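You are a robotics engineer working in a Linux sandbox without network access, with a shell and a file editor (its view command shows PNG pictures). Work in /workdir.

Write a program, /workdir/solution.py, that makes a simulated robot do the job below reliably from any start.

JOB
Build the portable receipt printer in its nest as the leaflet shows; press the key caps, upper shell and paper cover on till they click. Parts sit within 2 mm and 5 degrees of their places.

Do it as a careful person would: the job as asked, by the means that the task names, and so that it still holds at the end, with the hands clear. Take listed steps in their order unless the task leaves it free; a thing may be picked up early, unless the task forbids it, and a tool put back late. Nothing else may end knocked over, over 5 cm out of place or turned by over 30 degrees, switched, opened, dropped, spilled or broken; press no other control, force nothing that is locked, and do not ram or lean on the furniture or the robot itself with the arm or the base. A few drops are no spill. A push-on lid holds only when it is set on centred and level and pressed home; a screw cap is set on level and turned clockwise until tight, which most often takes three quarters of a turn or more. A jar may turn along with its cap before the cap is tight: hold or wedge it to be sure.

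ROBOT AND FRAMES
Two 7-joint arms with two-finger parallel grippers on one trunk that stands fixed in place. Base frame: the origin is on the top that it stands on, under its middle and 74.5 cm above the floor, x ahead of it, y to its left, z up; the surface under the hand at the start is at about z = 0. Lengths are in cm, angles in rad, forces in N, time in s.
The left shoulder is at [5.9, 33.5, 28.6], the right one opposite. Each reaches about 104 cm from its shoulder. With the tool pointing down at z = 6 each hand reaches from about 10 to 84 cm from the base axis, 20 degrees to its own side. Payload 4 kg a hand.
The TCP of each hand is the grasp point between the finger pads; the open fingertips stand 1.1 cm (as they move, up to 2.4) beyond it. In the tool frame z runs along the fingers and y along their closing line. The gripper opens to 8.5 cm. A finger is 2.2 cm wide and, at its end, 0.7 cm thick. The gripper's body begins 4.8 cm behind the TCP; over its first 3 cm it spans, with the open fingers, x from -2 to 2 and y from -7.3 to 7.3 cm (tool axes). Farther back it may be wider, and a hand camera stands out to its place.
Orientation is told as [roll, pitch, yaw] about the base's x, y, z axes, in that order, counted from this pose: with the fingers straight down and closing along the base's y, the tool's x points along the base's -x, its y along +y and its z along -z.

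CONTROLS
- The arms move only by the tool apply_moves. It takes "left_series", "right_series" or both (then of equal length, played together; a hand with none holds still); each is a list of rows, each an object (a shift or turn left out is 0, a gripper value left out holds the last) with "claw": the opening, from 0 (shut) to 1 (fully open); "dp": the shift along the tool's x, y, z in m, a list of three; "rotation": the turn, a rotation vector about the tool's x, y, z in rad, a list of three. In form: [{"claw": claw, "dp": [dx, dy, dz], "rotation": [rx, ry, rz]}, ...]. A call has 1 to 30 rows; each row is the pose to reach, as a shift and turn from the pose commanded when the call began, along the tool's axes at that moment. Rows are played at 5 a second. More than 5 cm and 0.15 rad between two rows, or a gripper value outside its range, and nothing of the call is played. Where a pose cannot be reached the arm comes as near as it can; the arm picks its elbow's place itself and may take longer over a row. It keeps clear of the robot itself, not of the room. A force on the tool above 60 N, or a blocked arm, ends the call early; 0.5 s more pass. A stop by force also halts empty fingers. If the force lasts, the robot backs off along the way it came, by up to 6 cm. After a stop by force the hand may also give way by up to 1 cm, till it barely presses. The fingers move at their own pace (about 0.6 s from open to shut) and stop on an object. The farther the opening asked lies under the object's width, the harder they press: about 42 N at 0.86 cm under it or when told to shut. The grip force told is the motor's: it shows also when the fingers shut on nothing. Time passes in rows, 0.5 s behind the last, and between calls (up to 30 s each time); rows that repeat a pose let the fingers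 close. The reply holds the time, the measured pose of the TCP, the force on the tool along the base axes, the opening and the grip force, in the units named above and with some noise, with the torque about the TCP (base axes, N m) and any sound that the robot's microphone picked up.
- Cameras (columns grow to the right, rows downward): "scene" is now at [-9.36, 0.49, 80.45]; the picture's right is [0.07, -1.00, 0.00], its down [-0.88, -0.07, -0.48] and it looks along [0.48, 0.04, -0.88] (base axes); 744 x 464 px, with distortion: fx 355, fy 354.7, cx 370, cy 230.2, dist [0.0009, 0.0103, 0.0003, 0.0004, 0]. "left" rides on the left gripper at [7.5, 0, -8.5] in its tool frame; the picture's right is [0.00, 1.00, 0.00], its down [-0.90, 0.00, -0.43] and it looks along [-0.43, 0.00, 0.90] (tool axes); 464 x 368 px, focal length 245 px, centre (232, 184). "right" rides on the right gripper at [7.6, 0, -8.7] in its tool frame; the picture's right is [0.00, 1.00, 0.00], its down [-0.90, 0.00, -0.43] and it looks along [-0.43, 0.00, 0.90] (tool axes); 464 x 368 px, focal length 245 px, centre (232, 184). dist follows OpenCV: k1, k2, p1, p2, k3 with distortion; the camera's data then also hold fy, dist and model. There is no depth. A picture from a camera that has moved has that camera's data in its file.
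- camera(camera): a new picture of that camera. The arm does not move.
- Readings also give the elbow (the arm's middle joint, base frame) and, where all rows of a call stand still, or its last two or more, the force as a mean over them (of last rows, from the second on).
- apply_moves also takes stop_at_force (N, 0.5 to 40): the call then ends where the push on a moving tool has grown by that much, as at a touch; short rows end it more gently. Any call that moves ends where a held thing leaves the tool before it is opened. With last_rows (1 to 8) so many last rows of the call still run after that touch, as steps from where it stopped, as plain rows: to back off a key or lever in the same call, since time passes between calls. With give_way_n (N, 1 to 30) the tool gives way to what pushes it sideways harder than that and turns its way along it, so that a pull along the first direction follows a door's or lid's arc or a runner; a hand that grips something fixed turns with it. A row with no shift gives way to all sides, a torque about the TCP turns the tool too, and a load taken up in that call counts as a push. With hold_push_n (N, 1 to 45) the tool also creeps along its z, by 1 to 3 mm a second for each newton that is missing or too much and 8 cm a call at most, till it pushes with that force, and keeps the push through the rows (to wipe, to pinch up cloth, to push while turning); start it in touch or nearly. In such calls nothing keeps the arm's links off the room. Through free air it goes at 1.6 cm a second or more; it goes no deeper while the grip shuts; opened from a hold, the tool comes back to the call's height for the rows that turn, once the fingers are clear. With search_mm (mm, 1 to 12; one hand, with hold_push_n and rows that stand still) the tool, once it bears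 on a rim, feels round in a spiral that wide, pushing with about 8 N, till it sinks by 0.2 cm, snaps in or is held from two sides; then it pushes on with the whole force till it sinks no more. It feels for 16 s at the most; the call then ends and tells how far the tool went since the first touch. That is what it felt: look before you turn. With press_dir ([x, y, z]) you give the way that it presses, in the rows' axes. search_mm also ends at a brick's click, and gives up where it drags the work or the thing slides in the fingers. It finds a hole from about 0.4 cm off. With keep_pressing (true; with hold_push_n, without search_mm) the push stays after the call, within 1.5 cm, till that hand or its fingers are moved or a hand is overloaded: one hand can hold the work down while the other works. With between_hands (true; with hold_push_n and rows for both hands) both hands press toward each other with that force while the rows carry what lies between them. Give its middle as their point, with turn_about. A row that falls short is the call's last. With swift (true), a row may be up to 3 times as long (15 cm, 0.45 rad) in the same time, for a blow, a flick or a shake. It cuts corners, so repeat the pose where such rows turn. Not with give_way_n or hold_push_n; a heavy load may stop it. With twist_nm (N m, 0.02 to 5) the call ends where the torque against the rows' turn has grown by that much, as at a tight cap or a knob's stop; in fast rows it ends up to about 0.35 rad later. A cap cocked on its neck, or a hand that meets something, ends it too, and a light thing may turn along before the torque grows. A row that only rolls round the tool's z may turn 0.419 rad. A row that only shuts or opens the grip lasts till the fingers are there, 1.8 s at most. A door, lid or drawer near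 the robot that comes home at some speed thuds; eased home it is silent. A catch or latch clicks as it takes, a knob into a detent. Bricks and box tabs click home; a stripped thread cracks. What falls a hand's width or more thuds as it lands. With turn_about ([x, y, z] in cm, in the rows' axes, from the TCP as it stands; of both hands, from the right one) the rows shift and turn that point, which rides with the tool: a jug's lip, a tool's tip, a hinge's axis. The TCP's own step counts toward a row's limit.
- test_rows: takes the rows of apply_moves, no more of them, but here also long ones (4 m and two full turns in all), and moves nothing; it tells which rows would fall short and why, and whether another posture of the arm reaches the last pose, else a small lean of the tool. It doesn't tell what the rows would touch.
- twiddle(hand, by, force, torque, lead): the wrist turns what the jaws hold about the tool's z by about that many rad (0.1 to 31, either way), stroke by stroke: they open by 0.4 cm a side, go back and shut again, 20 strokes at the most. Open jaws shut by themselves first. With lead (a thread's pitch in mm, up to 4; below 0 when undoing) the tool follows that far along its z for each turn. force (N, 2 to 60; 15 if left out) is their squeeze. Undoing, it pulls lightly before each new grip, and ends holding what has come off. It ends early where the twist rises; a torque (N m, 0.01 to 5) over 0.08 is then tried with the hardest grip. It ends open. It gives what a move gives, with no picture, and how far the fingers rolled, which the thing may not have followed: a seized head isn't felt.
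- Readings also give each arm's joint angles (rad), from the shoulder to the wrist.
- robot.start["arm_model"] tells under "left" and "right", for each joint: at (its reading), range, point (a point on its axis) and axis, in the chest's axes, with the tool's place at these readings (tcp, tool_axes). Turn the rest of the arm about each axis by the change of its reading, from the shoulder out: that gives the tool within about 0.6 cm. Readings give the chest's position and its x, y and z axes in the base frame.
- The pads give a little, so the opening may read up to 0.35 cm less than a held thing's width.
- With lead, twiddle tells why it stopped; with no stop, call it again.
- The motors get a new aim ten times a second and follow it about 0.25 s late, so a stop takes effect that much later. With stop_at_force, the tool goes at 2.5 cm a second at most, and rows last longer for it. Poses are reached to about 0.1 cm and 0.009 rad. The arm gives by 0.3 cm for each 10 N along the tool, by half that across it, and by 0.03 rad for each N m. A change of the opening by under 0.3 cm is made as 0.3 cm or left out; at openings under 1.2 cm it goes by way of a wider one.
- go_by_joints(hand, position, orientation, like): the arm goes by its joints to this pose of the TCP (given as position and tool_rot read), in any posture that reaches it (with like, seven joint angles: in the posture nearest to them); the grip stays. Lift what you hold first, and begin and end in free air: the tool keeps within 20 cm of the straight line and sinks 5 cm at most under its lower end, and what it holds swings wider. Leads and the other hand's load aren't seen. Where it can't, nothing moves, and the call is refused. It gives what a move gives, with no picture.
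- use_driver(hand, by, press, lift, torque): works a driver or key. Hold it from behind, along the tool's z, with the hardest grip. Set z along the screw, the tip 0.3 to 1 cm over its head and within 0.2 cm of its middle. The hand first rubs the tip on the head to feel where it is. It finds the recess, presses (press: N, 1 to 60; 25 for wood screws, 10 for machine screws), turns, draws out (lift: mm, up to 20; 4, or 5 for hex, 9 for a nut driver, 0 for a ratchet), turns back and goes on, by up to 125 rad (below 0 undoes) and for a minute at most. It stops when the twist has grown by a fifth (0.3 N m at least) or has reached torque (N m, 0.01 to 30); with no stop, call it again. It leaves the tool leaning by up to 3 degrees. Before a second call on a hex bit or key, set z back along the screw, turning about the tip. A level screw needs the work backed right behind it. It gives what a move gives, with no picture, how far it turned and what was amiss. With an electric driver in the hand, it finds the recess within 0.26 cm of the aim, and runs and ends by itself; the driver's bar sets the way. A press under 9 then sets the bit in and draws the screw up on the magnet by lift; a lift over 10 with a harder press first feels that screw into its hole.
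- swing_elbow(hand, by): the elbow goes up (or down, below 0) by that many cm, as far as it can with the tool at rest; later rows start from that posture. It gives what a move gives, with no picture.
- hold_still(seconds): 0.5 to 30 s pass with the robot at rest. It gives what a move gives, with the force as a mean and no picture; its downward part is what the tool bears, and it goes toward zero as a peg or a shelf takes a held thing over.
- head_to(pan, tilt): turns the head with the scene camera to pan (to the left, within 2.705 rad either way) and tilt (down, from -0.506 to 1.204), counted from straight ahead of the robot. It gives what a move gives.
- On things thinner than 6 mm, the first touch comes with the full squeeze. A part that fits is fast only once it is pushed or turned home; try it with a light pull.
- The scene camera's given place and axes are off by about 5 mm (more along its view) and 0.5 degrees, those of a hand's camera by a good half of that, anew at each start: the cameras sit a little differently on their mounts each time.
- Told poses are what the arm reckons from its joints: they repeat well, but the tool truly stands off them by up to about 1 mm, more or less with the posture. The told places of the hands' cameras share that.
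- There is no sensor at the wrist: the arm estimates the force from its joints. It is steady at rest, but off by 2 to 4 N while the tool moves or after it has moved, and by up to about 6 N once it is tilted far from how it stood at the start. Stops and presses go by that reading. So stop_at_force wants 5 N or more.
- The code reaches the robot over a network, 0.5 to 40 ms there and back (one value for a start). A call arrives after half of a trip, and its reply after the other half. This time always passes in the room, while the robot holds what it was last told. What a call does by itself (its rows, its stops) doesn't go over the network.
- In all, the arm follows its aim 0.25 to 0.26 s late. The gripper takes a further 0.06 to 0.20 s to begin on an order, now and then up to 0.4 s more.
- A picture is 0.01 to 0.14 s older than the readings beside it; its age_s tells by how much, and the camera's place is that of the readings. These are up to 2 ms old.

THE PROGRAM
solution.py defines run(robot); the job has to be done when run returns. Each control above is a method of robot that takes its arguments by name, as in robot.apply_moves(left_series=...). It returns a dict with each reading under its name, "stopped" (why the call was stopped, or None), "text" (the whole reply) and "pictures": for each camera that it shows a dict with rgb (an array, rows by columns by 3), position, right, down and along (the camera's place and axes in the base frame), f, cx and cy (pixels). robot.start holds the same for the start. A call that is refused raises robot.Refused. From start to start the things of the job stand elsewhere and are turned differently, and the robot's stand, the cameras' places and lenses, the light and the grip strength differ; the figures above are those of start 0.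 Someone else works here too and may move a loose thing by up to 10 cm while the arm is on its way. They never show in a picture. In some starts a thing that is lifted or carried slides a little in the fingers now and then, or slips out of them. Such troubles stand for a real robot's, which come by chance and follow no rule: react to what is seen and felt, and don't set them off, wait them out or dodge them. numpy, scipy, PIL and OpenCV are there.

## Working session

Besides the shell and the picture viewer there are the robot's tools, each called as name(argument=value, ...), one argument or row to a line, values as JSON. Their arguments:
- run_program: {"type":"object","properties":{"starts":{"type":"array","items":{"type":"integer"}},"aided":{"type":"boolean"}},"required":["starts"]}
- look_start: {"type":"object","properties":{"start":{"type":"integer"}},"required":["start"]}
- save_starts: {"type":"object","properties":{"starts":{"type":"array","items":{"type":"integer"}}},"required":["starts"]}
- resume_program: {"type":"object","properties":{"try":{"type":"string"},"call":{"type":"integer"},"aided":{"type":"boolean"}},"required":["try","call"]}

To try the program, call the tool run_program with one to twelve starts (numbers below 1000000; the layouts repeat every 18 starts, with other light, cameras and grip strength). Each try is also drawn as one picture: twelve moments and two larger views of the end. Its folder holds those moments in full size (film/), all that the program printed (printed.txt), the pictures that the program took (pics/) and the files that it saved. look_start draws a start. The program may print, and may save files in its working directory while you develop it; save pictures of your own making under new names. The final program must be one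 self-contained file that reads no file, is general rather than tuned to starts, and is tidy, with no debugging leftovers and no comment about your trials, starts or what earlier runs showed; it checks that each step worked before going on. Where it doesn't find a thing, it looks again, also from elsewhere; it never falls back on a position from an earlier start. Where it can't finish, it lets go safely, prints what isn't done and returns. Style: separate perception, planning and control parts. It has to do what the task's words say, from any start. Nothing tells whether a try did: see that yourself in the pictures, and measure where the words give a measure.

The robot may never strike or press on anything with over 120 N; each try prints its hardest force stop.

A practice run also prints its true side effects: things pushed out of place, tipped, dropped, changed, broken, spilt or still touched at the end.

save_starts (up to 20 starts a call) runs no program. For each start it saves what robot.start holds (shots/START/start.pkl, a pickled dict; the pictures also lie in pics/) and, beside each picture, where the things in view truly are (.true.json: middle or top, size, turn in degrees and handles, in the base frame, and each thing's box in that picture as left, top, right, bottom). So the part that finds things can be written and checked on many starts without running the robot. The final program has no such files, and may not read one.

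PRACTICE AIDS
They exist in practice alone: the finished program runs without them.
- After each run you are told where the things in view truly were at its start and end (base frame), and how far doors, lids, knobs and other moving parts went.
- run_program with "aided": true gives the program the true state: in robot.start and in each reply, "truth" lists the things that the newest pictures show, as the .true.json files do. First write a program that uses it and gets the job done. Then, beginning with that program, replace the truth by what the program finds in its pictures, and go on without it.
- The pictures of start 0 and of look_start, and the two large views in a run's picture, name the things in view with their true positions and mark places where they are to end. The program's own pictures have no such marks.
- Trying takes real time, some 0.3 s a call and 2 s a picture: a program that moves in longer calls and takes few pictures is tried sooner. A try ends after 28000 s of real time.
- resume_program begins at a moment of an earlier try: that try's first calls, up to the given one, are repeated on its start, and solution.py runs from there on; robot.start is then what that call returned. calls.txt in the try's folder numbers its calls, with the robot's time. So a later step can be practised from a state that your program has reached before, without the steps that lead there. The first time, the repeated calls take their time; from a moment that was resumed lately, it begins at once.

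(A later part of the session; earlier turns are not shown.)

```bash
cd /workdir; cat src/e_control.py; cat dev/tail.py; cat dev/p_drop.py
```

```text
# ======================================================================== control

class Arm:
    """Moves one arm and takes pictures with its camera. `readings` is shared with the other arm."""

    def __init__(self, robot, side, limb, readings):
        self.robot, self.side, self.limb, self.readings = robot, side, limb, readings
        self.mount = inverse(self.tool) @ told_camera(robot.start["pictures"][side])
        self.aim = self.tool        # the pose that the arm was last told to take; rows count from there
        self.load = None
        self.clicks = 0

    def reading(self, name):
        return np.array(self.readings[f"{self.side}_{name}"], float)

    @property
    def tool(self):
        roll, pitch, yaw = self.reading("tool_rot")
        return pose_at(*self.reading("position"), yaw, pitch, roll) @ FINGERS_DOWN

    @property
    def opening(self):
        return float(self.reading("opening"))

    @property
    def sense(self):
        return 1 if self.side == "left" else -1

    @property
    def polar(self):
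        """The arm's polar pose, with the winding counted as its last joint has it."""
        polar = self.limb.polar(self.tool)
        by_joint = PI - self.sense * self.reading("joint angles")[6]
        polar[3] = by_joint + wrapped(polar[3] - by_joint)
        return polar

    @property
    def spheres(self):
        return self.limb.spheres(self.tool, hand_spheres(self.opening, self.load), self.reading("elbow"))

    @property
    def floor(self):
        """The least height at which the TCP travels."""
        corners = placed(self.load.pose, SHAPES[self.load.name].corners) if self.load else np.zeros((1, 3))
        return CRUISE + max(fingertip(0), -(corners @ self.tool[2, :3]).min())

    def above(self, tool):
        return raised(tool, max(self.floor - tool[2, 3], 3.0))

    def series(self, steps):
        """The rows for (pose, opening) steps, with turns that go on growing past half a turn."""
        rows, turn = [], np.zeros(3)
        for pose, opening in steps:
            twist = twist_between(self.aim, pose)
            turn = min((twist[3:] + 2 * PI * k * unit(twist[3:]) for k in (0, -1)), key=lambda t: np.linalg.norm(t - turn))
            if np.linalg.norm(turn) > 5.2:
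                break
            rows.append({"dp": (twist[:3] / 100).tolist(), "rotation": turn.tolist()})
            if opening is not None:
                rows[-1]["claw"] = float(np.clip(opening / FULL_OPENING, 0, 1))
        return {f"{self.side}_series": rows}

    def order(self, control, goal=None, **arguments):
        """Calls one of the robot's controls, which may have a goal for the tool. Tells whether it ran to its end."""
        try:
            reply = control(**arguments)
        except self.robot.Refused as refusal:
            raise Trouble(f"the {self.side} arm refused a move ({refusal})") from None
        self.readings.update(reply)
        self.clicks += "snap" in reply["text"].partition("heard")[2]
        done = not reply["stopped"] and "out of reach" not in reply["text"]
        miss = twist_between(self.tool, self.tool if goal is None else goal)
        self.aim = twisted(self.tool, 0.75 * miss * (done and np.linalg.norm(miss[:3]) < 0.3))
        return done

    def play(self, steps, **options):
        """Goes through (pose, opening) steps. Tells whether it got to the last one without a stop."""
        calls = [steps[k:k + 30] for k in range(0, len(steps), 30)]
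        return all(self.order(self.robot.apply_moves, call[-1][0], **self.series(call), **options) for call in calls)

    def try_out(self, steps):
        """Whether the arm can go through the steps, and whether it can reach the last one at all."""
        try:
            text = self.robot.test_rows(**self.series(steps[::-1][::len(steps) // 30 + 1][::-1]))["text"]
        except self.robot.Refused:
            return True, True
        return "every row is in reach" in text, "no clear posture" not in text

    def go(self, *legs, **options):
        """Goes straight along each leg: (pose, longest step) or (pose, longest step, opening)."""
        steps, pose = [], self.aim
        for goal, step, *opening in legs:
            twist = twist_between(pose, goal)
            count = int(max(np.linalg.norm(twist[:3]) / step, np.linalg.norm(twist[3:]) / 0.135)) + 1
            steps += [(twisted(pose, twist * (k + 1) / count), opening[0] if opening else None) for k in range(count)]
            pose = goal
        return self.play(steps, **options)

    def rise(self):
        """Goes straight up to the travelling height."""
        if self.tool[2, 3] < self.floor - 0.3:
            self.go((raised(self.aim, 1.2), 0.6), (self.above(self.aim), 2.5))

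    def set_opening(self, opening):
        return self.play([(self.aim, opening)] * 2)

    def push(self, force, **options):
        """Presses straight down."""
        rows = self.series([(self.aim, None)] * (2 if options else 6))
        self.order(self.robot.apply_moves, **rows, hold_push_n=force, press_dir=(-self.aim[2, :3]).tolist(), **options)

    def raise_elbow(self):
        try:
            self.order(self.robot.swing_elbow, hand=self.side, by=30)
        except Trouble:
            pass

    def unwind(self):
        """Gets the upper arm out of a twisted posture, with the tool at a safe height. Tells whether there was one."""
        if abs(self.reading("joint angles")[2]) < 1.25:
            return False
        self.go((raised(self.tool, max(self.floor + 8 - self.tool[2, 3], 0)), 3))
        bearing, winding = self.polar[[0, 3]]
        like = [-self.sense * bearing, 0.4, 0.0, 1.6, 0.0, 1.3, self.sense * (PI - winding)]
        return self.order(self.robot.go_by_joints, hand=self.side, position=self.reading("position").tolist(),
                          orientation=self.reading("tool_rot").tolist(), like=[float(angle) for angle in like])

    def look(self):
        view = View(self.robot.camera(camera=self.side)["pictures"][self.side], self.tool @ self.mount)
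        view.hide_fingers(self.tool, self.opening)
        view.balance(self.tool[:3, 3], 20)
        return view


class Mover:
    """Takes the two arms about the room along the planner's ways."""

    def __init__(self, robot, planner):
        self.planner = planner
        readings = dict(robot.start)
        self.arms = {side: Arm(robot, side, planner.limbs[side], readings) for side in SIDES}

    def travel(self, arm, goal, opening=None, then=()):
        """Takes a clear way to the goal and the opening, if the arm can also go on through the steps that follow."""
        narrow = opening and min(arm.opening, opening)
        width, other_arm = narrow or arm.opening, self.arms[other_side(arm.side)].spheres
        tools = np.array([goal, *(tool for tool, _ in then)])
        if mutual_gaps(arm.limb.spheres(tools, hand_spheres(opening or width, arm.load)), other_arm).min() < 2.5:
            return False
        for _ in range(2):
            ways = self.planner.ways(arm.side, arm.polar, arm.limb.polar(goal), width, arm.load, arm.floor, other_arm)
            for way in islice(ways, 0, 30, 5):
                steps = [(tool, narrow) for tool in way] + [(way[-1], opening)]
                playable, reachable = arm.try_out([*steps, *then])
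                if playable:
                    return arm.play(steps)
                if not reachable:
                    break
            if not arm.unwind():
                break
        return False

    def make_room(self, arm, tools):
        """Parks the other arm, unless it is clear already of this one's work at and between the poses."""
        idle = self.arms[other_side(arm.side)]
        polar = [arm.polar] + [arm.limb.polar(tool) for tool in tools]
        sweep = np.concatenate([np.linspace(a, b, 6) for a, b in zip(polar, polar[1:])])
        busy = arm.limb.spheres(arm.limb.tools(sweep), OPEN_HAND).reshape(-1, 4)
        if mutual_gaps(idle.spheres, busy) < 9:
            self.park(idle, busy)

    def park(self, arm, busy):
        return any(polar_distance(polar, arm.polar) < 3 or self.travel(arm, arm.limb.tools(polar)[0])
                   for polar in self.planner.parking(arm.side, arm.polar, busy)[:8])

    def visit(self, arm, tool, opening=FULL_OPENING, then=(), later=()):
        """Takes an empty hand to a pose, with the other arm out of its way there and at the `later` poses."""
        self.make_room(arm, [tool, *later])
        return self.travel(arm, tool, opening, then)

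    def withdraw(self, point):
        """Takes both hands well away from a point of the bench."""
        for arm in self.arms.values():
            if np.linalg.norm(arm.tool[:2, 3] - point[:2]) < 30:
                self.park(arm, beads(point, point + [0, 0, 40], 14, 4))


# ------------------------------------------------------------------------ dev harness
import pickle, os, time, traceback
np.set_printoptions(precision=2, suppress=True, linewidth=200)
exec(open('/workdir/dev/names.py').read())
CFG = {}
exec(open('/workdir/dev/cfg.py').read(), CFG)
LOG = open('log.txt', 'w')
def log(*a):
    print(*a, file=LOG, flush=True)
class Spy:
    def __init__(s, r):
        s.r = r; s.start = r.start; s.Refused = r.Refused; s.n = CFG.get('CALL', 0); s.truth = {}; s.pics = 0; s.last = dict(r.start); s.note(r.start)
    def note(s, rep):
        for t in rep.get('truth') or []:
            s.truth[NAMES.get(t['name'], t['name'])] = t
    def __getattr__(s, k):
        def call(**kw):
            s.n += 1
            if s.last.get('clock', 0) > CFG.get('CAP', 1100): log('TROUBLE clock cap'); raise SystemExit
            try: rep = getattr(s.r, k)(**kw)
            except s.r.Refused as e: log('  [%d] REFUSED' % s.n, k, str(e)[:300]); raise
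            s.note(rep); s.last.update({a: b for a, b in rep.items() if a != 'pictures'})
            if k in ('apply_moves', 'swing_elbow', 'go_by_joints'):
                side = kw.get('hand') or ('left' if 'left_series' in kw else 'right'); rows = kw.get(side + '_series', ())
                extra = [l for l in rep['text'].splitlines() if not l.startswith(('left_', 'right_', 'clock', 'chest', 'head', 'stopped in')) and 'joints allow a turn' not in l]
                j = rep[side + '_joint angles']
                log('  [%d] %.1f %s %s %s' % (s.n, rep['clock'], side[0], 'n%d' % len(rows) if rows else k, ' '.join('%s=%s' % (a[:5], b) for a, b in kw.items() if 'series' not in a and rows)), rep[side + '_position'], 'yaw %.2f' % rep[side + '_tool_rot'][2], 'F', rep[side + '_wrist_force'], 'o', rep[side + '_opening'], 'j %.1f %.1f %.1f %.1f' % (j[0], j[1], j[2], j[6]), (rep['stopped'] or '').split('; the commanded')[0].replace('the force on the tool changed by as much as was asked', 'FORCE'), ' | '.join(extra)[:400])
            elif k == 'test_rows':
                if 'every row' not in rep['text']: log('  [%d] test' % s.n, rep['text'][:200].replace('\n', ' '))
            elif k == 'camera':
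                s.pic = rep['pictures'][kw['camera']]; s.seen = rep.get('truth'); log('  [%d] picture %s #%d' % (s.n, kw['camera'], len(VIEWS))); s.pics += 1
            else: log('  [%d]' % s.n, k, kw)
            return rep
        return call
VIEWS = []
def shape_name(shape): return [n for n in SHAPES if SHAPES[n] is shape][0]
def vs_truth(n, pose):
    t = JOB.spy.truth.get(n); sh = SHAPES[n]
    if not t: return ''
    return 'vs truth %s %.1f%s' % (placed(pose, sh.middle) - t['centre'], np.degrees(wrapped((heading(pose) - np.radians(t['yaw'])) * sh.fold) / max(sh.fold, 1)), ' tilt %d' % t['tilt'] if t.get('tilt') and n != 'roll' else '')
_fit = fit; DEPTH = [0]
def fit(view, shape, guess, *a, **k):
    f = _fit(view, shape, guess, *a, **k)
    if DEPTH[0] or not hasattr(view, 'rec'): return f
    n = shape_name(shape); d = twist_between(guess, f.pose)
    log('      fit %s q%.2f n%d' % (n, f.quality, f.count), d[:3], np.degrees(d[3:]).round(1), vs_truth(n, f.pose), '| guess', vs_truth(n, guess)[9:])
    view.rec['fits'].append((n, guess, f.pose, f.quality, [(shape_name(s), p) for s, p in (a[0] if a else ())], a[1:]))
    return f
_best_fit = best_fit
def best_fit(view, shape, *a, **k):
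    DEPTH[0] += 1
    try: f = _best_fit(view, shape, *a, **k)
    finally: DEPTH[0] -= 1
    n = shape_name(shape); log('      best %s q%.2f n%d' % (n, f.quality, f.count), f.pose[:3, 3], vs_truth(n, f.pose) if f.count else '')
    return f
_any = any_pose
def any_pose(views, shape, point, reach, top, others):
    DEPTH[0] += 1; t = time.process_time()
    try: f = _any(views, shape, point, reach, top, others)
    finally: DEPTH[0] -= 1
    n = shape_name(shape); log('      ANY %s q%.2f n%d tilt %.0f z %.2f %.0fs' % (n, f.quality, f.count, np.degrees(np.arccos(np.clip(f.pose[2, 2], -1, 1))), f.pose[2, 3], time.process_time() - t), vs_truth(n, f.pose))
    views[-1].rec['any'] = (n, [[r is v.rec for r in VIEWS].index(True) for v in views], point, reach, top, [(shape_name(s), p) for s, p in others], f.pose, f.quality, JOB.spy.truth.get(n))
    return f
_calibrate = calibrate
def calibrate(views, shape, *a):
    r = _calibrate(views, shape, *a); log('      calibrated on', shape_name(shape), r[0][:3], np.degrees(r[0][3:]), 'q%.2f' % r[1].quality, r[1].pose[:3, 3], '%.1f' % np.degrees(heading(r[1].pose))); return r
_look = Arm.look
def look(arm, *a, **k):
    v = _look(arm, *a, **k)
    v.rec = dict(pic=JOB.spy.pic, side=arm.side, tool=arm.tool, opening=arm.opening, mount=arm.mount, load=arm.load and (arm.load[0], arm.load[1], tuple(arm.load[2])), things=dict(JOB.things), seated=list(JOB.seated), truth=JOB.spy.seen, fits=[], call=JOB.spy.n, step=getattr(JOB, 'step', None))
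    VIEWS.append(v.rec); return v
Arm.look = look
def show(x):
    if isinstance(x, Plan): return '%s cost %.1f grip %s open %.1f tilt %.2f final %s' % (x.side, x.cost, np.round(x.grip[:5], 2), x.opening, np.arccos(min(1, -x.pick[2, 2])), x.final)
    return x if isinstance(x, str) else x.side if isinstance(x, Arm) else str(x) if isinstance(x, np.ndarray) and x.shape == (3,) else ''
def traced(cls, name):
    f = getattr(cls, name)
    def g(self, *a, **k):
        log('%s %s' % (name, ' '.join(map(show, a))))
        try: return f(self, *a, **k)
        except Trouble as t:
            if not hasattr(t, 'told'): t.told = 1; log('   TROUBLE in', name, t)
            raise
    setattr(cls, name, g)
for _c, _ns in ((Job, 'next_part approach take insert set_down free_hands press_home drag_clear'), (Lookout, 'calibrate find view_of look_round examine'), (Mover, 'park withdraw')):
    for _n in _ns.split(): traced(_c, _n)
_ro = Lookout.read_overview
def read_overview(self, *a):
    t = time.process_time(); old = set(self.things); _ro(self, *a); log('overview %.0fs' % (time.process_time() - t))
    for n in SEARCH_ORDER:
        if n not in old: log('     ', n, self.things[n][:2, 3] if n in self.things else 'MISSING', vs_truth(n, self.things[n]) if n in self.things else '', len(self.leads.get(n, ())))
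Lookout.read_overview = read_overview
_li = Job.lower_into
def lower_into(self, arm, put, *a):
    r = _li(self, arm, put, *a); d = twist_between(put, arm.tool); log('      lowered', r, d[:3], np.degrees(d[3:]).round(1)); return r
Job.lower_into = lower_into
_cf = Lookout.confirm
def confirm(self, arm, name, turn):
    r = _cf(self, arm, name, turn); st = SHAPES[name].seat; d = twist_between(self.things[st.host] @ st.pose, self.things[name] @ inverse(turn)); log('      confirmed', name, r, d[:3], np.degrees(d[3:]).round(1)); return r
Lookout.confirm = confirm
_ih = Lookout.in_hand
def in_hand(self, arm):
    r = _ih(self, arm)
    if r is not arm.load: log('      SLID', (r.pose - arm.load.pose)[:3, 3])
    return r
Lookout.in_hand = in_hand
_mount = Job.mount
def mount(self, name):
    if name in self.seated: return
    self.step = name; L = self.lookout
    pickle.dump(dict(things=self.things, seated=self.seated, mounts={s: a.mount for s, a in self.arms.items()}, busy=self.busy_side, start={k: self.spy.start[k] for k in ('arm_model', 'chest axes', 'chest position')}, sure=L.sure, leads=L.leads, bare=L.bench.bare, supports=L.bench.supports, overview={k: v for k, v in L.overview.__dict__.items() if k not in ('known_slopes', 'rgb')}), open('state_%d.pkl' % self.spy.n, 'wb'))
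    log('==== %s at call %d' % (name, self.spy.n))
    if name == CFG.get('STOP'): raise SystemExit
    return _mount(self, name)
Job.mount = mount
if CFG.get('RESUME'):
    ST = pickle.load(open(CFG['RESUME'], 'rb'))
    def survey(self):
        self.things.update(ST['things']); self.seated += ST['seated']; JOB.busy_side = ST['busy']; self.sure |= ST['sure']; self.leads = ST['leads']; self.bench.bare = ST["bare"]; self.bench.supports = ST["supports"]
        self.overview = View.__new__(View); self.overview.__dict__.update(ST['overview'])
        for s, a in JOB.arms.items(): a.mount = ST['mounts'][s]
    Lookout.survey = survey
if CFG.get('PATCH'): exec(open(CFG['PATCH']).read())
def run(robot):
    global JOB
    spy = Spy(robot)
    if CFG.get('RESUME'):
        now = spy.start if 'left_position' in spy.start else robot.hold_still(seconds=0.5)
        spy.start = dict(now, **ST['start']); spy.start['pictures'] = pickle.load(open('/workdir/shots/1/start.pkl', 'rb'))['pictures']
    JOB = Job(spy); JOB.spy = spy
    try: JOB.run()
    except SystemExit: pass
    except Exception: traceback.print_exc(); log(traceback.format_exc())
    finally:
        pickle.dump(VIEWS, open('views.pkl', 'wb')); log('END seated', len(JOB.seated), 'clock', spy.last.get('clock'), 'pics', spy.pics, 'cpu %.0f' % time.process_time())
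_li2 = Job.lower_into
DROPPED = set(); DICE = []
def lower_into(self, arm, put, *a):
    name = arm.load.name; sh = SHAPES[name]
    if not DICE: DICE.append(np.random.default_rng(int(self.spy.start['pictures']['scene']['rgb'].sum()) + CFG.get('SEED', 0)))
    R = DICE[0]; nest = self.things['nest'][:2, 3]
    skip = any(np.linalg.norm(nest - p) < 1 for p in CFG.get('SKIP', ()))
    if not skip and name not in DROPPED and R.random() < CFG.get('P', {}).get(name, CFG.get('P0', 0.35)):
        DROPPED.add(name); wide = min(8.5, arm.load.grip.width + 1.5)
        if sh.radius < 2.5 and R.random() < CFG.get('BENCH', 0.4):
            log('INJECT topple', name)
            tool = raised(arm.aim, 6.5 - arm.aim[2, 3]) @ pose_at(pitch=R.choice([-0.75, 0.7]))
            arm.go((tool, 2)); arm.play([(arm.aim, wide)] * 2)
        else:
            gate = sh.seat.lead - arm.load.grip.release
            least = arm.floor - CRUISE + self.planner.top_near(put[:3, 3], 14 + sh.radius) + 0.8
            entry = raised(put, max(least - put[2, 3], gate + 0.8)); d = arm.aim[:3, 3] - entry[:3, 3]
            f = R.uniform(0.05, 0.6); log('INJECT drop', name, '%.2f of %.1f' % (f, np.linalg.norm(d[:2])))
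            at = shifted(entry, f * d); arm.go((shifted(at, unit(d) * 1.5), 2.5))
            arm.play([(at, wide), (shifted(at, -unit(d) * 1.5), wide), (shifted(at, -unit(d) * 1.5), wide)])
        arm.readings['stopped'] = 'left the'
        self.check_load(arm)
    return _li2(self, arm, put, *a)
Job.lower_into = lower_into
```

```bash
cd /workdir; sed -n 1,300p src/f_job.py
```

```text
# ======================================================================== the job

GOOD_FIT, CLEAR_FIT = 0.42, 0.5
LANDMARKS = ("nest", "upper shell", "lower shell", "board", "printer module", "battery")
# How far a thing may be from where it is expected: along and about the three axes.
IN_NEST = np.array([0.15, 0.15, 0.02, 0.002, 0.002, 0.012])
IN_SEAT = np.array([0.2, 0.2, 0.1, 0.01, 0.01, 0.03])
IN_HAND = np.array([0.25, 0.06, 0.15, 0.004, 0.04, 0.012])


class Lookout:
    """Keeps the places of the things up to date, and goes looking for those that are missing."""

    def __init__(self, robot, planner, mover):
        self.robot, self.planner, self.mover = robot, planner, mover
        self.things, self.bench = planner.things, planner.bench
        self.seated = []
        self.sure = set()           # the things that a hand camera has seen where they are thought to be
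        self.fallen = set()         # the parts that may not be standing level
        self.leads = {}             # other places where the head camera may have seen a thing
        self.overview = None

    @property
    def loose(self):
        return [name for name in STEPS if name in self.things and name not in self.seated]

    def around(self, point, reach, *skipped):
        """The things near a point, as (shape, pose) pairs."""
        return [(SHAPES[name], pose) for name, pose in self.things.items() if name not in (*skipped, "board rest")
                and np.linalg.norm(pose[:2, 3] - point[:2]) < reach + SHAPES[name].radius]

    def beside(self, name):
        return self.around(self.things[name][:3, 3], SHAPES[name].radius + 4, name)

    # ---- with the head camera

    def read_overview(self, picture):
        """Takes the things that have no place yet from a picture of the whole bench."""
        view = View(picture)
        view.hide_spheres(TRUNK)
        for arm in self.mover.arms.values():
            view.hide_spheres(np.concatenate([arm.spheres, arm.limb.column]))
        view.balance(np.array([25.0, 0, 0]), 45)
        for name in SEARCH_ORDER:
            if name not in self.things and (name == "nest" or "nest" in self.things):
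                finds = [find for find in sightings(view, name, self.things) if name not in STEPS or self.may_lie(name, find[1])]
                self.leads[name] = [pose[:3, 3] for _, pose in finds[:4]]
                if finds and finds[0][0] > (0.2 if name in STEPS else 0.25):
                    self.things[name] = finds[0][1]
            if name in TALL and name in self.things:
                view.hidden |= view.outlines([(SHAPES[name], self.things[name])])
            if name == TALL[-1] and "leaflet" in self.things:
                view.hidden |= view.outlines([(BACKGROUND, levelled(self.things["leaflet"], 0))])
        self.bench.add(view)
        self.overview = view

    def look_round(self, pan):
        self.robot.head_to(pan=float(pan), tilt=1.15)
        self.read_overview(self.robot.camera(camera="scene")["pictures"]["scene"])

    def survey(self):
        """Finds the nest and the room, measures how the hand cameras sit, and has a close look at each part."""
        self.read_overview(self.robot.start["pictures"]["scene"])
        for arm in self.mover.arms.values():
            arm.raise_elbow()
        for pan in (0.0, 0.9, -0.9):
            if "nest" not in self.things:
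                self.look_round(pan)
        if "nest" not in self.things:
            raise Trouble("the nest is nowhere to be seen")
        self.bench.supports += list(placed(self.things["nest"], [(-30, 20, 0), (30, 20, 0)]))
        for arm in self.mover.arms.values():
            self.calibrate(arm)
        if not any("nest" in self.sure or self.inspect_nest() for _ in range(4)):
            raise Trouble("the nest can't be made out")
        for name in sorted(STEPS, key=lambda name: name not in self.things):
            if name not in self.sure:
                self.find(name)

    # ---- with the hand cameras

    def views_round(self, arm, point, height, dearest):
        """Pictures of a point from three sides, if the hand can take them all at a cost below the given one."""
        windings = (1.4, PI, 2 * PI - 1.4)[::1 if arm.polar[3] < PI else -1]
        choices = [self.planner.viewpoints(arm.side, point, height + rise, winding) for winding, rise in zip(windings, (0, 7.5, 0))]
        if not all(tools and tools[0][0] < dearest for tools in choices):
            return []
        return [arm.look() for tools in choices if any(self.mover.visit(arm, tool) for _, tool in tools[:3])]

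    def calibrate(self, arm):
        """Finds how the hand's camera sits, from three views of a large thing."""
        for name in (name for name in LANDMARKS if name in self.things):
            views = self.views_round(arm, self.things[name][:3, 3], 9.5, 4)
            if len(views) < 3:
                continue
            twist, found = calibrate(views, SHAPES[name], self.things[name], 0.3 if name == "nest" else PI, self.beside(name))
            if found.quality > 0.55:
                arm.mount = twisted(arm.mount, twist)
                self.settle(name, found.pose)
                if name == "nest" and facing(views, found.pose) is not found.pose:
                    self.things["nest"] = facing(views, found.pose)
                    self.things["leaflet"] = leaflet_pose(self.overview, self.things["nest"])
                self.refresh(views[1])
                return

    def inspect_nest(self):
        shape, guess = SHAPES["nest"], self.things["nest"]
        view = self.view_of(guess[:3, 3])
        found = view and best_fit(view, shape, matches(view, shape, guess, 2.5, 0.2), self.beside("nest"))
        if found and found.quality > CLEAR_FIT:
            self.settle("nest", levelled(found.pose, 0.0))
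        return "nest" in self.sure

    def settle(self, name, pose):
        """Notes where a hand camera has seen a thing. The first such thing shows how far the head camera is off."""
        if not self.sure and name in self.things:
            error = (pose - self.things[name])[:3, 3] * [1, 1, 0]
            self.things.update({other: shifted(place, error) for other, place in self.things.items()})
            self.overview.camera = shifted(self.overview.camera, error)
        self.things[name] = pose
        self.sure.add(name)
        self.bench.supports.append(pose[:3, 3])
        if name == "board" and pose[2, 3] > 1 and "board rest" not in self.things:
            self.things["board rest"] = raised(pose, -pose[2, 3])

    def may_lie(self, name, pose):
        """Whether there is room for a thing at a pose. The leaflet's pictures and its lower edge can look like parts."""
        x, y, _ = placed(inverse(levelled(self.things["leaflet"], 0)), pose[:3, 3])
        return (y < (14 if abs(x) > 22 else -1.5)
                and all(thing_gap(name, pose, other, self.things[other]) > -0.35 for other in self.sure - {name} if other in self.things))

    def spot(self, view, name, point, reach=12.0):
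        """Looks in a picture for a loose thing near a point, and notes its pose. Tells how well it fits, else 0."""
        shape, others = SHAPES[name], self.around(point, reach + 4, name, *set(STEPS) - self.sure)
        fits = [best_fit(view, shape, search(view, shape, point, reach, others), others)]
        if name in self.things:
            fits.append(best_fit(view, shape, [(1.0, self.things[name])], others))
        if name in self.sure and name in self.things:
            fits += [found for found in [fit(view, shape, self.things[name], others)] if offset(shape, self.things[name], found.pose)[0] < 0.4]
        fits = [found for found in fits if found.quality > CLEAR_FIT and found.count > 9
                and view.share(shape, found.pose) > 0.45 and self.may_lie(name, found.pose)]
        best = max(fits, key=lambda found: found.quality, default=Fit(None, 0.0, 0))
        if fits:
            self.settle(name, best.pose)
        return best.quality

    def refresh(self, view, skip=None):
        """Checks the loose things that should be in full view, and follows those that have been moved."""
        self.bench.add(view)
        for name in (*self.loose, "cradle"):
            shape, pose = SHAPES[name], self.things.get(name)
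            if name in (skip, *self.fallen) or pose is None or view.share(shape, pose) < 0.9 or view.depth(pose[:3, 3]) > 30:
                continue
            if name not in self.sure or fit(view, shape, pose, self.beside(name)).quality < GOOD_FIT:
                if not self.spot(view, name, pose[:3, 3], 12.0 if name in self.sure else 4.0):
                    self.sure.discard(name)

    def has_moved(self, view, name):
        shape, pose = SHAPES[name], self.things[name]
        found = fit(view, shape, pose, self.beside(name))
        return found.quality < 0.3 or np.abs(placed(found.pose, shape.corners) - placed(pose, shape.corners)).max() > 0.25

    def view_of(self, point):
        """A picture of a point of the bench from the hand that gets there best. One that is there already turns."""
        choices = []
        for arm in self.mover.arms.values():
            distance, winding = np.linalg.norm(arm.tool[:2, 3] - point[:2]), arm.polar[3]
            winding += np.copysign(2.0, PI - winding) * (distance < 7)
            choices += [(cost + 0.04 * distance, arm, tool) for cost, tool in self.planner.viewpoints(arm.side, point, 15, winding)[:3]]
        for _, arm, tool in sorted(choices, key=first):
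            if self.mover.visit(arm, tool):
                return arm.look()

    def haunts(self, name):
        """Points at which to look for a part: where it was, where the head camera may see it, and then everywhere."""
        last = self.things.get(name, self.things["nest"])[:3, 3]
        if name in self.things:
            yield from (last, last)
            del self.things[name]
        for pan in (None, np.arctan2(last[1], last[0] + 16)):
            if pan is not None:
                self.mover.withdraw(last)
                self.look_round(pan)
            yield from (point for point in self.leads.pop(name, []) if np.linalg.norm(point - last) > 4)
            self.things.pop(name, None)
        yield from self.planner.sweep(last)

    def lose(self, name):
        """Notes that a part has fallen or been knocked, near where it was."""
        self.sure.discard(name)
        self.fallen.add(name)

    def examine(self, name, point, reach):
        """Finds from three sides how a part lies that may have toppled, or come to rest on other things."""
        shape, views = SHAPES[name], []
        top = self.planner.top_near(point, reach + shape.radius, name)
        arms = sorted(self.mover.arms.values(), key=lambda arm: np.linalg.norm(arm.tool[:2, 3] - point[:2]))
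        for dearest, arm in product((4, np.inf), arms):
            views += self.views_round(arm, point, max(top + 6, 9.5), dearest) if len(views) < 2 else []
        found = len(views) > 1 and any_pose(views, shape, point, reach, top, self.around(point, reach + 4, name))
        if not found or found.quality < GOOD_FIT:
            return False
        level = levelled(found.pose, min(shape.rests, key=lambda rest: abs(rest - found.pose[2, 3])))
        if np.abs(placed(level, shape.corners) - placed(found.pose, shape.corners))[:, 2].max() < 0.3:
            self.fallen.discard(name)
        self.things[name] = found.pose if name in self.fallen else level
        self.sure.add(name)
        return True

    def retrieve(self, view, name, point, quality, dropped_here):
        """Makes sure of a fallen part, which the picture shows standing level with the given quality."""
        shape = SHAPES[name]
        if quality and (quality > 0.65 and len(shape.lies) == 1 or not self.examine(name, self.things[name][:3, 3], 1.0)):
            self.fallen.discard(name)
        if quality or dropped_here and self.in_bay(view, name):
            return True
        finds = search(view, shape, point, 14.0, self.around(point, 18, name))[:1]
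        leads = [(pose[:3, 3], 1.5) for score, pose in finds if score > (0.08 if dropped_here else 0.2)] + [(point, 2.5)] * dropped_here
        return any(self.examine(name, lead, reach + 0.2 * shape.radius) for lead, reach in leads)

    def find(self, name):
        """Looks for a loose part till a hand camera has seen it clearly."""
        self.sure.discard(name)
        for count, point in enumerate(self.haunts(name)):
            view = self.view_of(point)
            if view:
                found = self.spot(view, name, point, 14.0)
                self.refresh(view, name)
                if self.retrieve(view, name, point, found, count == 0) if name in self.fallen else found:
                    return True
        return False

    # ---- at the nest

    def in_hand(self, arm):
        """The arm's load as it is known, or as a picture shows it where it has clearly slid in the fingers."""
        name, pose, grip = arm.load
        shape, expected = SHAPES[name], arm.tool @ pose
        if shape.radius < 4 or shape.clear:     # such a part shows too few edges between the fingers
            return arm.load
        view, others, tips = arm.look(), self.around(expected[:3, 3], 12), arm.tool @ pose_at(z=fingertip(grip.width))
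        for doubt, least in ((1.0, 0.55), (2.5, 0.6)):
            found = fit(view, shape, expected, others, doubt * IN_HAND, tips)
            if found.quality > least and found.count > 40:
                shift, angle = offset(shape, expected, found.pose)
                return Load(name, inverse(arm.tool) @ found.pose, grip) if shift > 0.25 or angle > 0.04 else arm.load
        return arm.load

    def align(self, view, *bodies):
        """Measures the nest together with all that is in it. The bodies, (shape, pose) pairs, may hide some of that."""
        nest, group = self.things["nest"], ["nest", *self.seated]
        riders = [(SHAPES[name], self.things[name]) for name in self.seated]
        found = fit(view, SHAPES["nest"], nest, [*bodies, *self.around(nest[:3, 3], 14, *group)], IN_NEST, riders=riders)
        if found.quality > GOOD_FIT:
            change = levelled(found.pose, nest[2, 3]) @ inverse(nest)
            self.things.update({name: change @ self.things[name] for name in group})

    def measure_host(self, view, host):
        self.align(view)
        found = fit(view, SHAPES[host], self.things[host], self.beside(host), 0.4 * IN_NEST)
        if found.quality > GOOD_FIT and found.count > 50:
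            self.things[host] = levelled(found.pose, self.things[host][2, 3])

    def in_bay(self, view, name):
        """Whether a part lies sunk in its bay, where it shows no edges but only its bright top."""
        shape, seat = SHAPES[name], SHAPES[name].seat
        if seat.lead < shape.top or seat.host not in self.seated:
            return False
        home = self.planner.seat_of(name)
        top = view.project(placed(home, [(x * shape.half[0], 0, shape.top) for x in (-0.6, 0, 0.6)]))
        if np.linalg.norm((home - self.things[name])[:2, 3]) > 4 or sample(view.balanced, top).min() < 0.7:
            return False
        self.things[name] = home
        return True

    def in_seat(self, view, name, turn):
        """Whether a part that has been let go is in its seat; None where the picture doesn't tell."""
        shape, seat = SHAPES[name], SHAPES[name].seat
        self.align(view, (shape, self.things.pop(name)))
        self.things[name] = wanted = self.things[seat.host] @ seat.pose @ turn
        if seat.lead > shape.top:
            return self.in_bay(view, name) or None
        found = fit(view, shape, wanted, self.beside(name), IN_SEAT)
        if found.quality < 0.58 * found.count / (found.count + 4) or found.count < 8:
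            return False if found.quality < 0.5 and found.count > 60 else None
        shift, angle = offset(shape, wanted, found.pose)
        fits = shift < 0.3 and angle < 0.08
        self.things[name] = levelled(found.pose, wanted[2, 3]) if fits else found.pose
        return fits

    def confirm(self, arm, name, turn):
        """Checks a part that was felt to go home. It is believed to be there unless it is seen to be elsewhere."""
        view, point = arm.look(), self.things[name][:3, 3]
        verdict = self.in_seat(view, name, turn)
        if verdict is None:
            view = self.view_of(point) or view
            verdict = self.in_seat(view, name, turn)
        if verdict is None:
```

```bash
cd /workdir; sed -n 300,600p src/f_job.py
```

```text
        if verdict is None:
            verdict = not self.spot(view, name, point, 14.0) or np.linalg.norm(self.things[name][:3, 3] - point) < 0.3
        return verdict


class Job:
    """Mounts the parts one by one."""

    def __init__(self, robot):
        self.things = {}
        self.planner = Planner(robot.start, self.things)
        self.mover = Mover(robot, self.planner)
        self.lookout = Lookout(robot, self.planner, self.mover)
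        self.arms, self.seated = self.mover.arms, self.lookout.seated
        self.busy_side = None
        self.previewed = None, None

    # ---- choosing what to do

    def plans(self, name, due):
        """The plans for a part, the best first. Only one that is due and stands level goes to its seat."""
        def cost(plan):
            arm = self.arms[plan.side]
            return plan.cost + 0.2 * abs(arm.limb.polar(plan.pick)[3] - arm.polar[3]) + (plan.side != self.busy_side)

        seatings = self.planner.seatings(name) if due else []
        plans = [] if name in self.lookout.fallen else self.planner.direct(name, self.things[name], seatings)
        if min(map(cost, plans), default=np.inf) > 8 and (seatings or not due):
            plans += [plan._replace(cost=plan.cost + 4) for plan in self.planner.staged(name, seatings)]
        best = {}
        for plan in sorted(plans, key=cost):
            best.setdefault((plan.side, plan.pick.tobytes()), plan)
        return list(best.values())[:8]

    def next_part(self, name):
        """The part to take in hand now: the one that is due, or one that is in its way."""
        for other in self.lookout.loose:
            if other != name and thing_gap(name, self.planner.seat_of(name), other, self.things[other]) < 0.3:
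                return other
        if not self.plans(name, True):
            for gap, other in self.planner.neighbours(name, self.lookout.loose):
                if gap < 4 and self.plans(other, False):
                    return other
        return name

    # ---- taking a part

    def prepared(self, plan):
        """Whether a part's host has been measured by the hand that is to seat it, held much as it will be then."""
        side, put = self.previewed
        return not plan.final or (side == plan.side and np.linalg.norm(twist_between(put, plan.goal @ plan.hold)[3:]) < 0.8)

    def prepare(self, name, plan):
        arm, put = self.arms[plan.side], plan.goal @ plan.hold
        if not self.prepared(plan) and self.mover.visit(arm, arm.above(raised(put, 3.0)), later=[arm.above(plan.pick)]):
            self.lookout.measure_host(arm.look(), SHAPES[name].seat.host)
            self.previewed = plan.side, put
        return self.prepared(plan)

    def approach(self, name, due):
        """Brings the fingers close over the part and makes sure how it lies. Gives the plan for it."""
        seen_from, self.previewed = None, (None, None)
        for _ in range(6):
            plans = self.plans(name, due)
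            for plan in plans:
                arm = self.arms[plan.side]
                twist = twist_between(arm.tool, arm.above(plan.pick))
                if (seen_from is arm and np.linalg.norm(twist[:3]) < 2.0 and np.linalg.norm(twist[3:]) < 0.25
                        and plan.cost < plans[0].cost + 2 and self.prepared(plan)):
                    return plan
            for plan in plans:
                arm = self.arms[plan.side]
                hover, later = arm.above(plan.pick), [arm.above(plan.goal @ plan.hold)]
                opening = self.planner.widest(plan.side, hover, plan.opening)
                if self.prepare(name, plan) and self.mover.visit(arm, hover, opening, [(plan.pick, plan.opening)], later):
                    break
                self.planner.failures.append(plan.pick)
            else:
                if name in self.lookout.fallen or not plans:
                    self.drag_clear(name)
                raise Trouble(f"no hand can get at the {name}")
            self.busy_side = arm.side
            if name in self.lookout.fallen:
                return plan
            view = arm.look()
            seen_from = arm if self.lookout.spot(view, name, self.things[name][:3, 3]) else None
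            self.lookout.refresh(view, name)
            if not seen_from and not self.lookout.find(name):
                break
        raise Trouble(f"the {name} is not where it was seen")

    def take(self, name, plan):
        arm, top = self.arms[plan.side], placed(self.things[name], SHAPES[name].corners)[:, 2].max()
        clearance = top + 0.8 - ground_gap(plan.pick, plan.opening)
        arm.go((arm.above(plan.pick), 2), (raised(plan.pick, max(clearance, 2.5)), 1.2, plan.opening))
        self.planner.failures.append(plan.pick)
        if name not in self.lookout.fallen and self.lookout.has_moved(arm.look(), name):
            raise Trouble(f"the {name} has moved")
        if not arm.go((plan.pick, 0.5), stop_at_force=8):
            self.lookout.lose(name)
            raise Trouble(f"the fingers met something beside the {name}")
        arm.set_opening(plan.grip.width - 0.9)
        if not -0.45 < arm.opening - plan.grip.width < 0.25:
            arm.set_opening(plan.opening)
            self.lookout.lose(name)
            raise Trouble(f"the fingers did not close on the {name} as they should")
        self.planner.failures.pop()
        self.lookout.fallen.discard(name)
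        off = twist_between(plan.pick, arm.tool) * [1, 0, 1, 0, 1, 0]
        arm.load = Load(name, inverse(twisted(plan.hold, off)), plan.grip)
        del self.things[name]
        arm.rise()
        self.check_load(arm)

    def drag_clear(self, name):
        """Drags a part that no hand can grip away from the printer's side."""
        for _, side, tool, shift in self.planner.drags(name):
            arm = self.arms[side]
            if self.mover.visit(arm, arm.above(tool), 0.0, [(tool, None), (shifted(tool, shift), None)]):
                arm.go((raised(tool, 0.8), 1.5))
                arm.go((raised(tool, fingertip(0) + 0.2 - tool[2, 3]), 0.25), stop_at_force=6)
                arm.go((shifted(arm.aim, shift), 0.4), hold_push_n=6)
                arm.rise()
                self.things[name] = shifted(self.things[name], shift)
                return self.lookout.lose(name)

    def check_load(self, arm):
        if arm.opening < arm.load.grip.width - 0.55 or "left the" in (arm.readings["stopped"] or ""):
            name = arm.load.name
            self.things[name], arm.load = levelled(arm.tool @ arm.load.pose, 0.0), None
            self.lookout.lose(name)
            raise Trouble(f"the {name} slipped out of the fingers")

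    def carry(self, arm, hover, put):
        """Takes the part in the hand to a pose from which it can go on to `put`. Tells whether it got there."""
        self.mover.make_room(arm, [hover, arm.above(put)])
        arrived = self.mover.travel(arm, hover, then=[(arm.above(put), None), (put, None)])
        self.check_load(arm)
        return arrived

    # ---- putting it down

    def let_go(self, arm, spare):
        name, pose, grip = arm.load
        self.things[name], arm.load = arm.tool @ pose, None
        hover = arm.above(arm.aim)
        arm.go((arm.aim, 1, max(grip.width + spare, 1.3)), (raised(arm.aim, 1.2), 0.7), (hover, 2.5), (hover, 1, FULL_OPENING))

    def set_down(self, arm):
        """Sets the part in the hand down on the bench; one that is due where it can be taken on to its seat."""
        name, pose, grip = arm.load
        held = [Plan(0.0, arm.side, grip, inverse(pose), arm.opening, arm.tool, None, False)]
        seatings = self.planner.seatings(name) if name == STEPS[len(self.seated)] else []
        plans = self.planner.via_bench(name, held, seatings) or self.planner.via_bench(name, held)
        for plan in plans[:8]:
            put = plan.goal @ plan.hold
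            if self.carry(arm, arm.above(put), put):
                arm.go((raised(put, 2.0), 1.5), (raised(put, 1.2), 0.4))
                if not arm.go((raised(put, -0.8), 0.25), stop_at_force=6):
                    self.let_go(arm, 1.0)
                    self.things[name] = levelled(plan.goal, 0.0)
                    if plan.goal[2, 2] < 0.995 or plan.goal[2, 3] > 0.3:
                        self.lookout.lose(name)
                    return
                arm.rise()
        raise Trouble(f"there is no way to set the {name} down")

    def free_hands(self):
        """Lifts the hands clear, and sets down what they hold."""
        for arm in self.arms.values():
            try:
                arm.rise()
                if arm.load:
                    self.check_load(arm)
                    self.set_down(arm)
            except Trouble:
                pass

    # ---- seating it

    def line_up(self, arm, turn):
        """Brings the part up to the nest and checks how it sits in the hand; gives the tool's pose that seats it."""
        name, pose, grip = arm.load
        goal = raised(self.planner.seat_of(name) @ turn, grip.release)
        put = goal @ inverse(pose)
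        if not any(self.carry(arm, porch, put) for porch in self.planner.porches(arm.side, arm.load, arm.tool, arm.above(put))):
            raise Trouble(f"there is no way to bring the {name} to its place")
        arm.load = self.lookout.in_hand(arm)
        return goal @ inverse(arm.load.pose)

    def lower_into(self, arm, put, search):
        """Lowers the part into its guides, feeling for them if it lands on a rim. Tells whether it went home."""
        seat, release, clicks = SHAPES[arm.load.name].seat, arm.load.grip.release, arm.clicks
        gate = seat.lead - release
        slack = 0.35 if seat.press or seat.clicks else max(0.28, 0.35 * gate)
        least = arm.floor - CRUISE + self.planner.top_near(put[:3, 3], 14 + SHAPES[arm.load.name].radius) + 0.8
        entry = raised(put, max(least - put[2, 3], gate + 0.8))

        def deep():
            return arm.tool[2, 3] - put[2, 3] < slack

        def home():
            return arm.clicks > clicks if seat.clicks else deep()

        arm.go((entry, 2.5), (entry, 1), (entry, 1), (raised(put, gate + 0.8), 1.5), (raised(put, gate + 0.4), 0.25))
        self.check_load(arm)
        arm.go((raised(put, gate + 0.3), 0.2), (raised(put, 0 if release else -0.6), 0.2), stop_at_force=6)
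        self.check_load(arm)
        if not home() and deep():
            arm.push(12)
        if not home():
            arm.push(16 if seat.clicks else 8, search_mm=search)
        self.check_load(arm)
        return home()

    def press_home(self, arm, name):
        """Presses on a part with shut fingers. Tells whether it clicked."""
        spot, clicks = placed(self.things[name], SHAPES[name].seat.press), arm.clicks
        tips = placed(arm.aim, [(x, 0, fingertip(0)) for x in (-1.1, 1.1)])
        tool = shifted(arm.aim, spot - [*tips.mean(0)[:2], tips[:, 2].min()])
        arm.go((arm.above(tool), 3, 0.0), (raised(tool, 1.0), 1.5))
        arm.go((raised(tool, -0.5), 0.25), stop_at_force=6)
        for force in (20, 30, 42):
            if arm.clicks == clicks:
                arm.push(force)
        arm.rise()
        arm.set_opening(FULL_OPENING)
        return arm.clicks > clicks

    def insert(self, name, plan):
        arm, seat = self.arms[plan.side], SHAPES[name].seat
        turn, clicks = pose_at(yaw=heading(plan.goal) - heading(self.planner.seat_of(name))), arm.clicks
        for search in (3, 6):
            if self.lower_into(arm, self.line_up(arm, turn), search):
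                break
            arm.rise()
        else:
            raise Trouble(f"the {name} does not go into its place")
        self.let_go(arm, 0.5)
        if seat.press and arm.clicks == clicks and not self.press_home(arm, name):
            self.lookout.lose(name)
            raise Trouble(f"the {name} does not click")
        if not self.lookout.confirm(arm, name, turn) and arm.clicks == clicks:
            self.lookout.lose(name)
            raise Trouble(f"the {name} did not stay in its place")
        self.seated.append(name)

    # ---- the whole

    def settled(self, name):
        """Counts a part as mounted that needs no press and has come to lie in its seat."""
        seat, home = SHAPES[name].seat, self.planner.seat_near(name)
        if home is not None and not seat.clicks and not seat.press:
            self.things[name] = levelled(self.things[name], home[2, 3])
            self.lookout.fallen.discard(name)
            self.seated.append(name)
        return name in self.seated

    def mount(self, name):
        """Tries to get a part into its seat till it is there."""
        troubles = []
        self.planner.failures.clear()
        for _ in range(20):
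            try:
                if name not in self.lookout.sure and not self.lookout.find(name):
                    raise Missing(f"the {name} is nowhere to be seen")
                if self.settled(name):
                    return
                part = self.next_part(name)
                plan = self.approach(part, part == name)
                self.take(part, plan)
                if plan.final:
                    return self.insert(name, plan)
                self.set_down(self.arms[plan.side])
            except Trouble as trouble:
                troubles.append(trouble)
                self.free_hands()
                if sum(isinstance(t, Missing) for t in troubles) > 1 or any(arm.load for arm in self.arms.values()):
                    break
        raise troubles[-1] if troubles else Trouble(f"the {name} could not be brought to its place")

    def run(self):
        try:
            self.lookout.survey()
            for name in STEPS:
                self.mount(name)
        except Trouble as trouble:
            print(f"Stopped: {trouble}. Not mounted: {', '.join(STEPS[len(self.seated):])}.")
        if "nest" in self.things:
            self.mover.withdraw(self.things["nest"][:3, 3])


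def run(robot):
    Job(robot).run()
```

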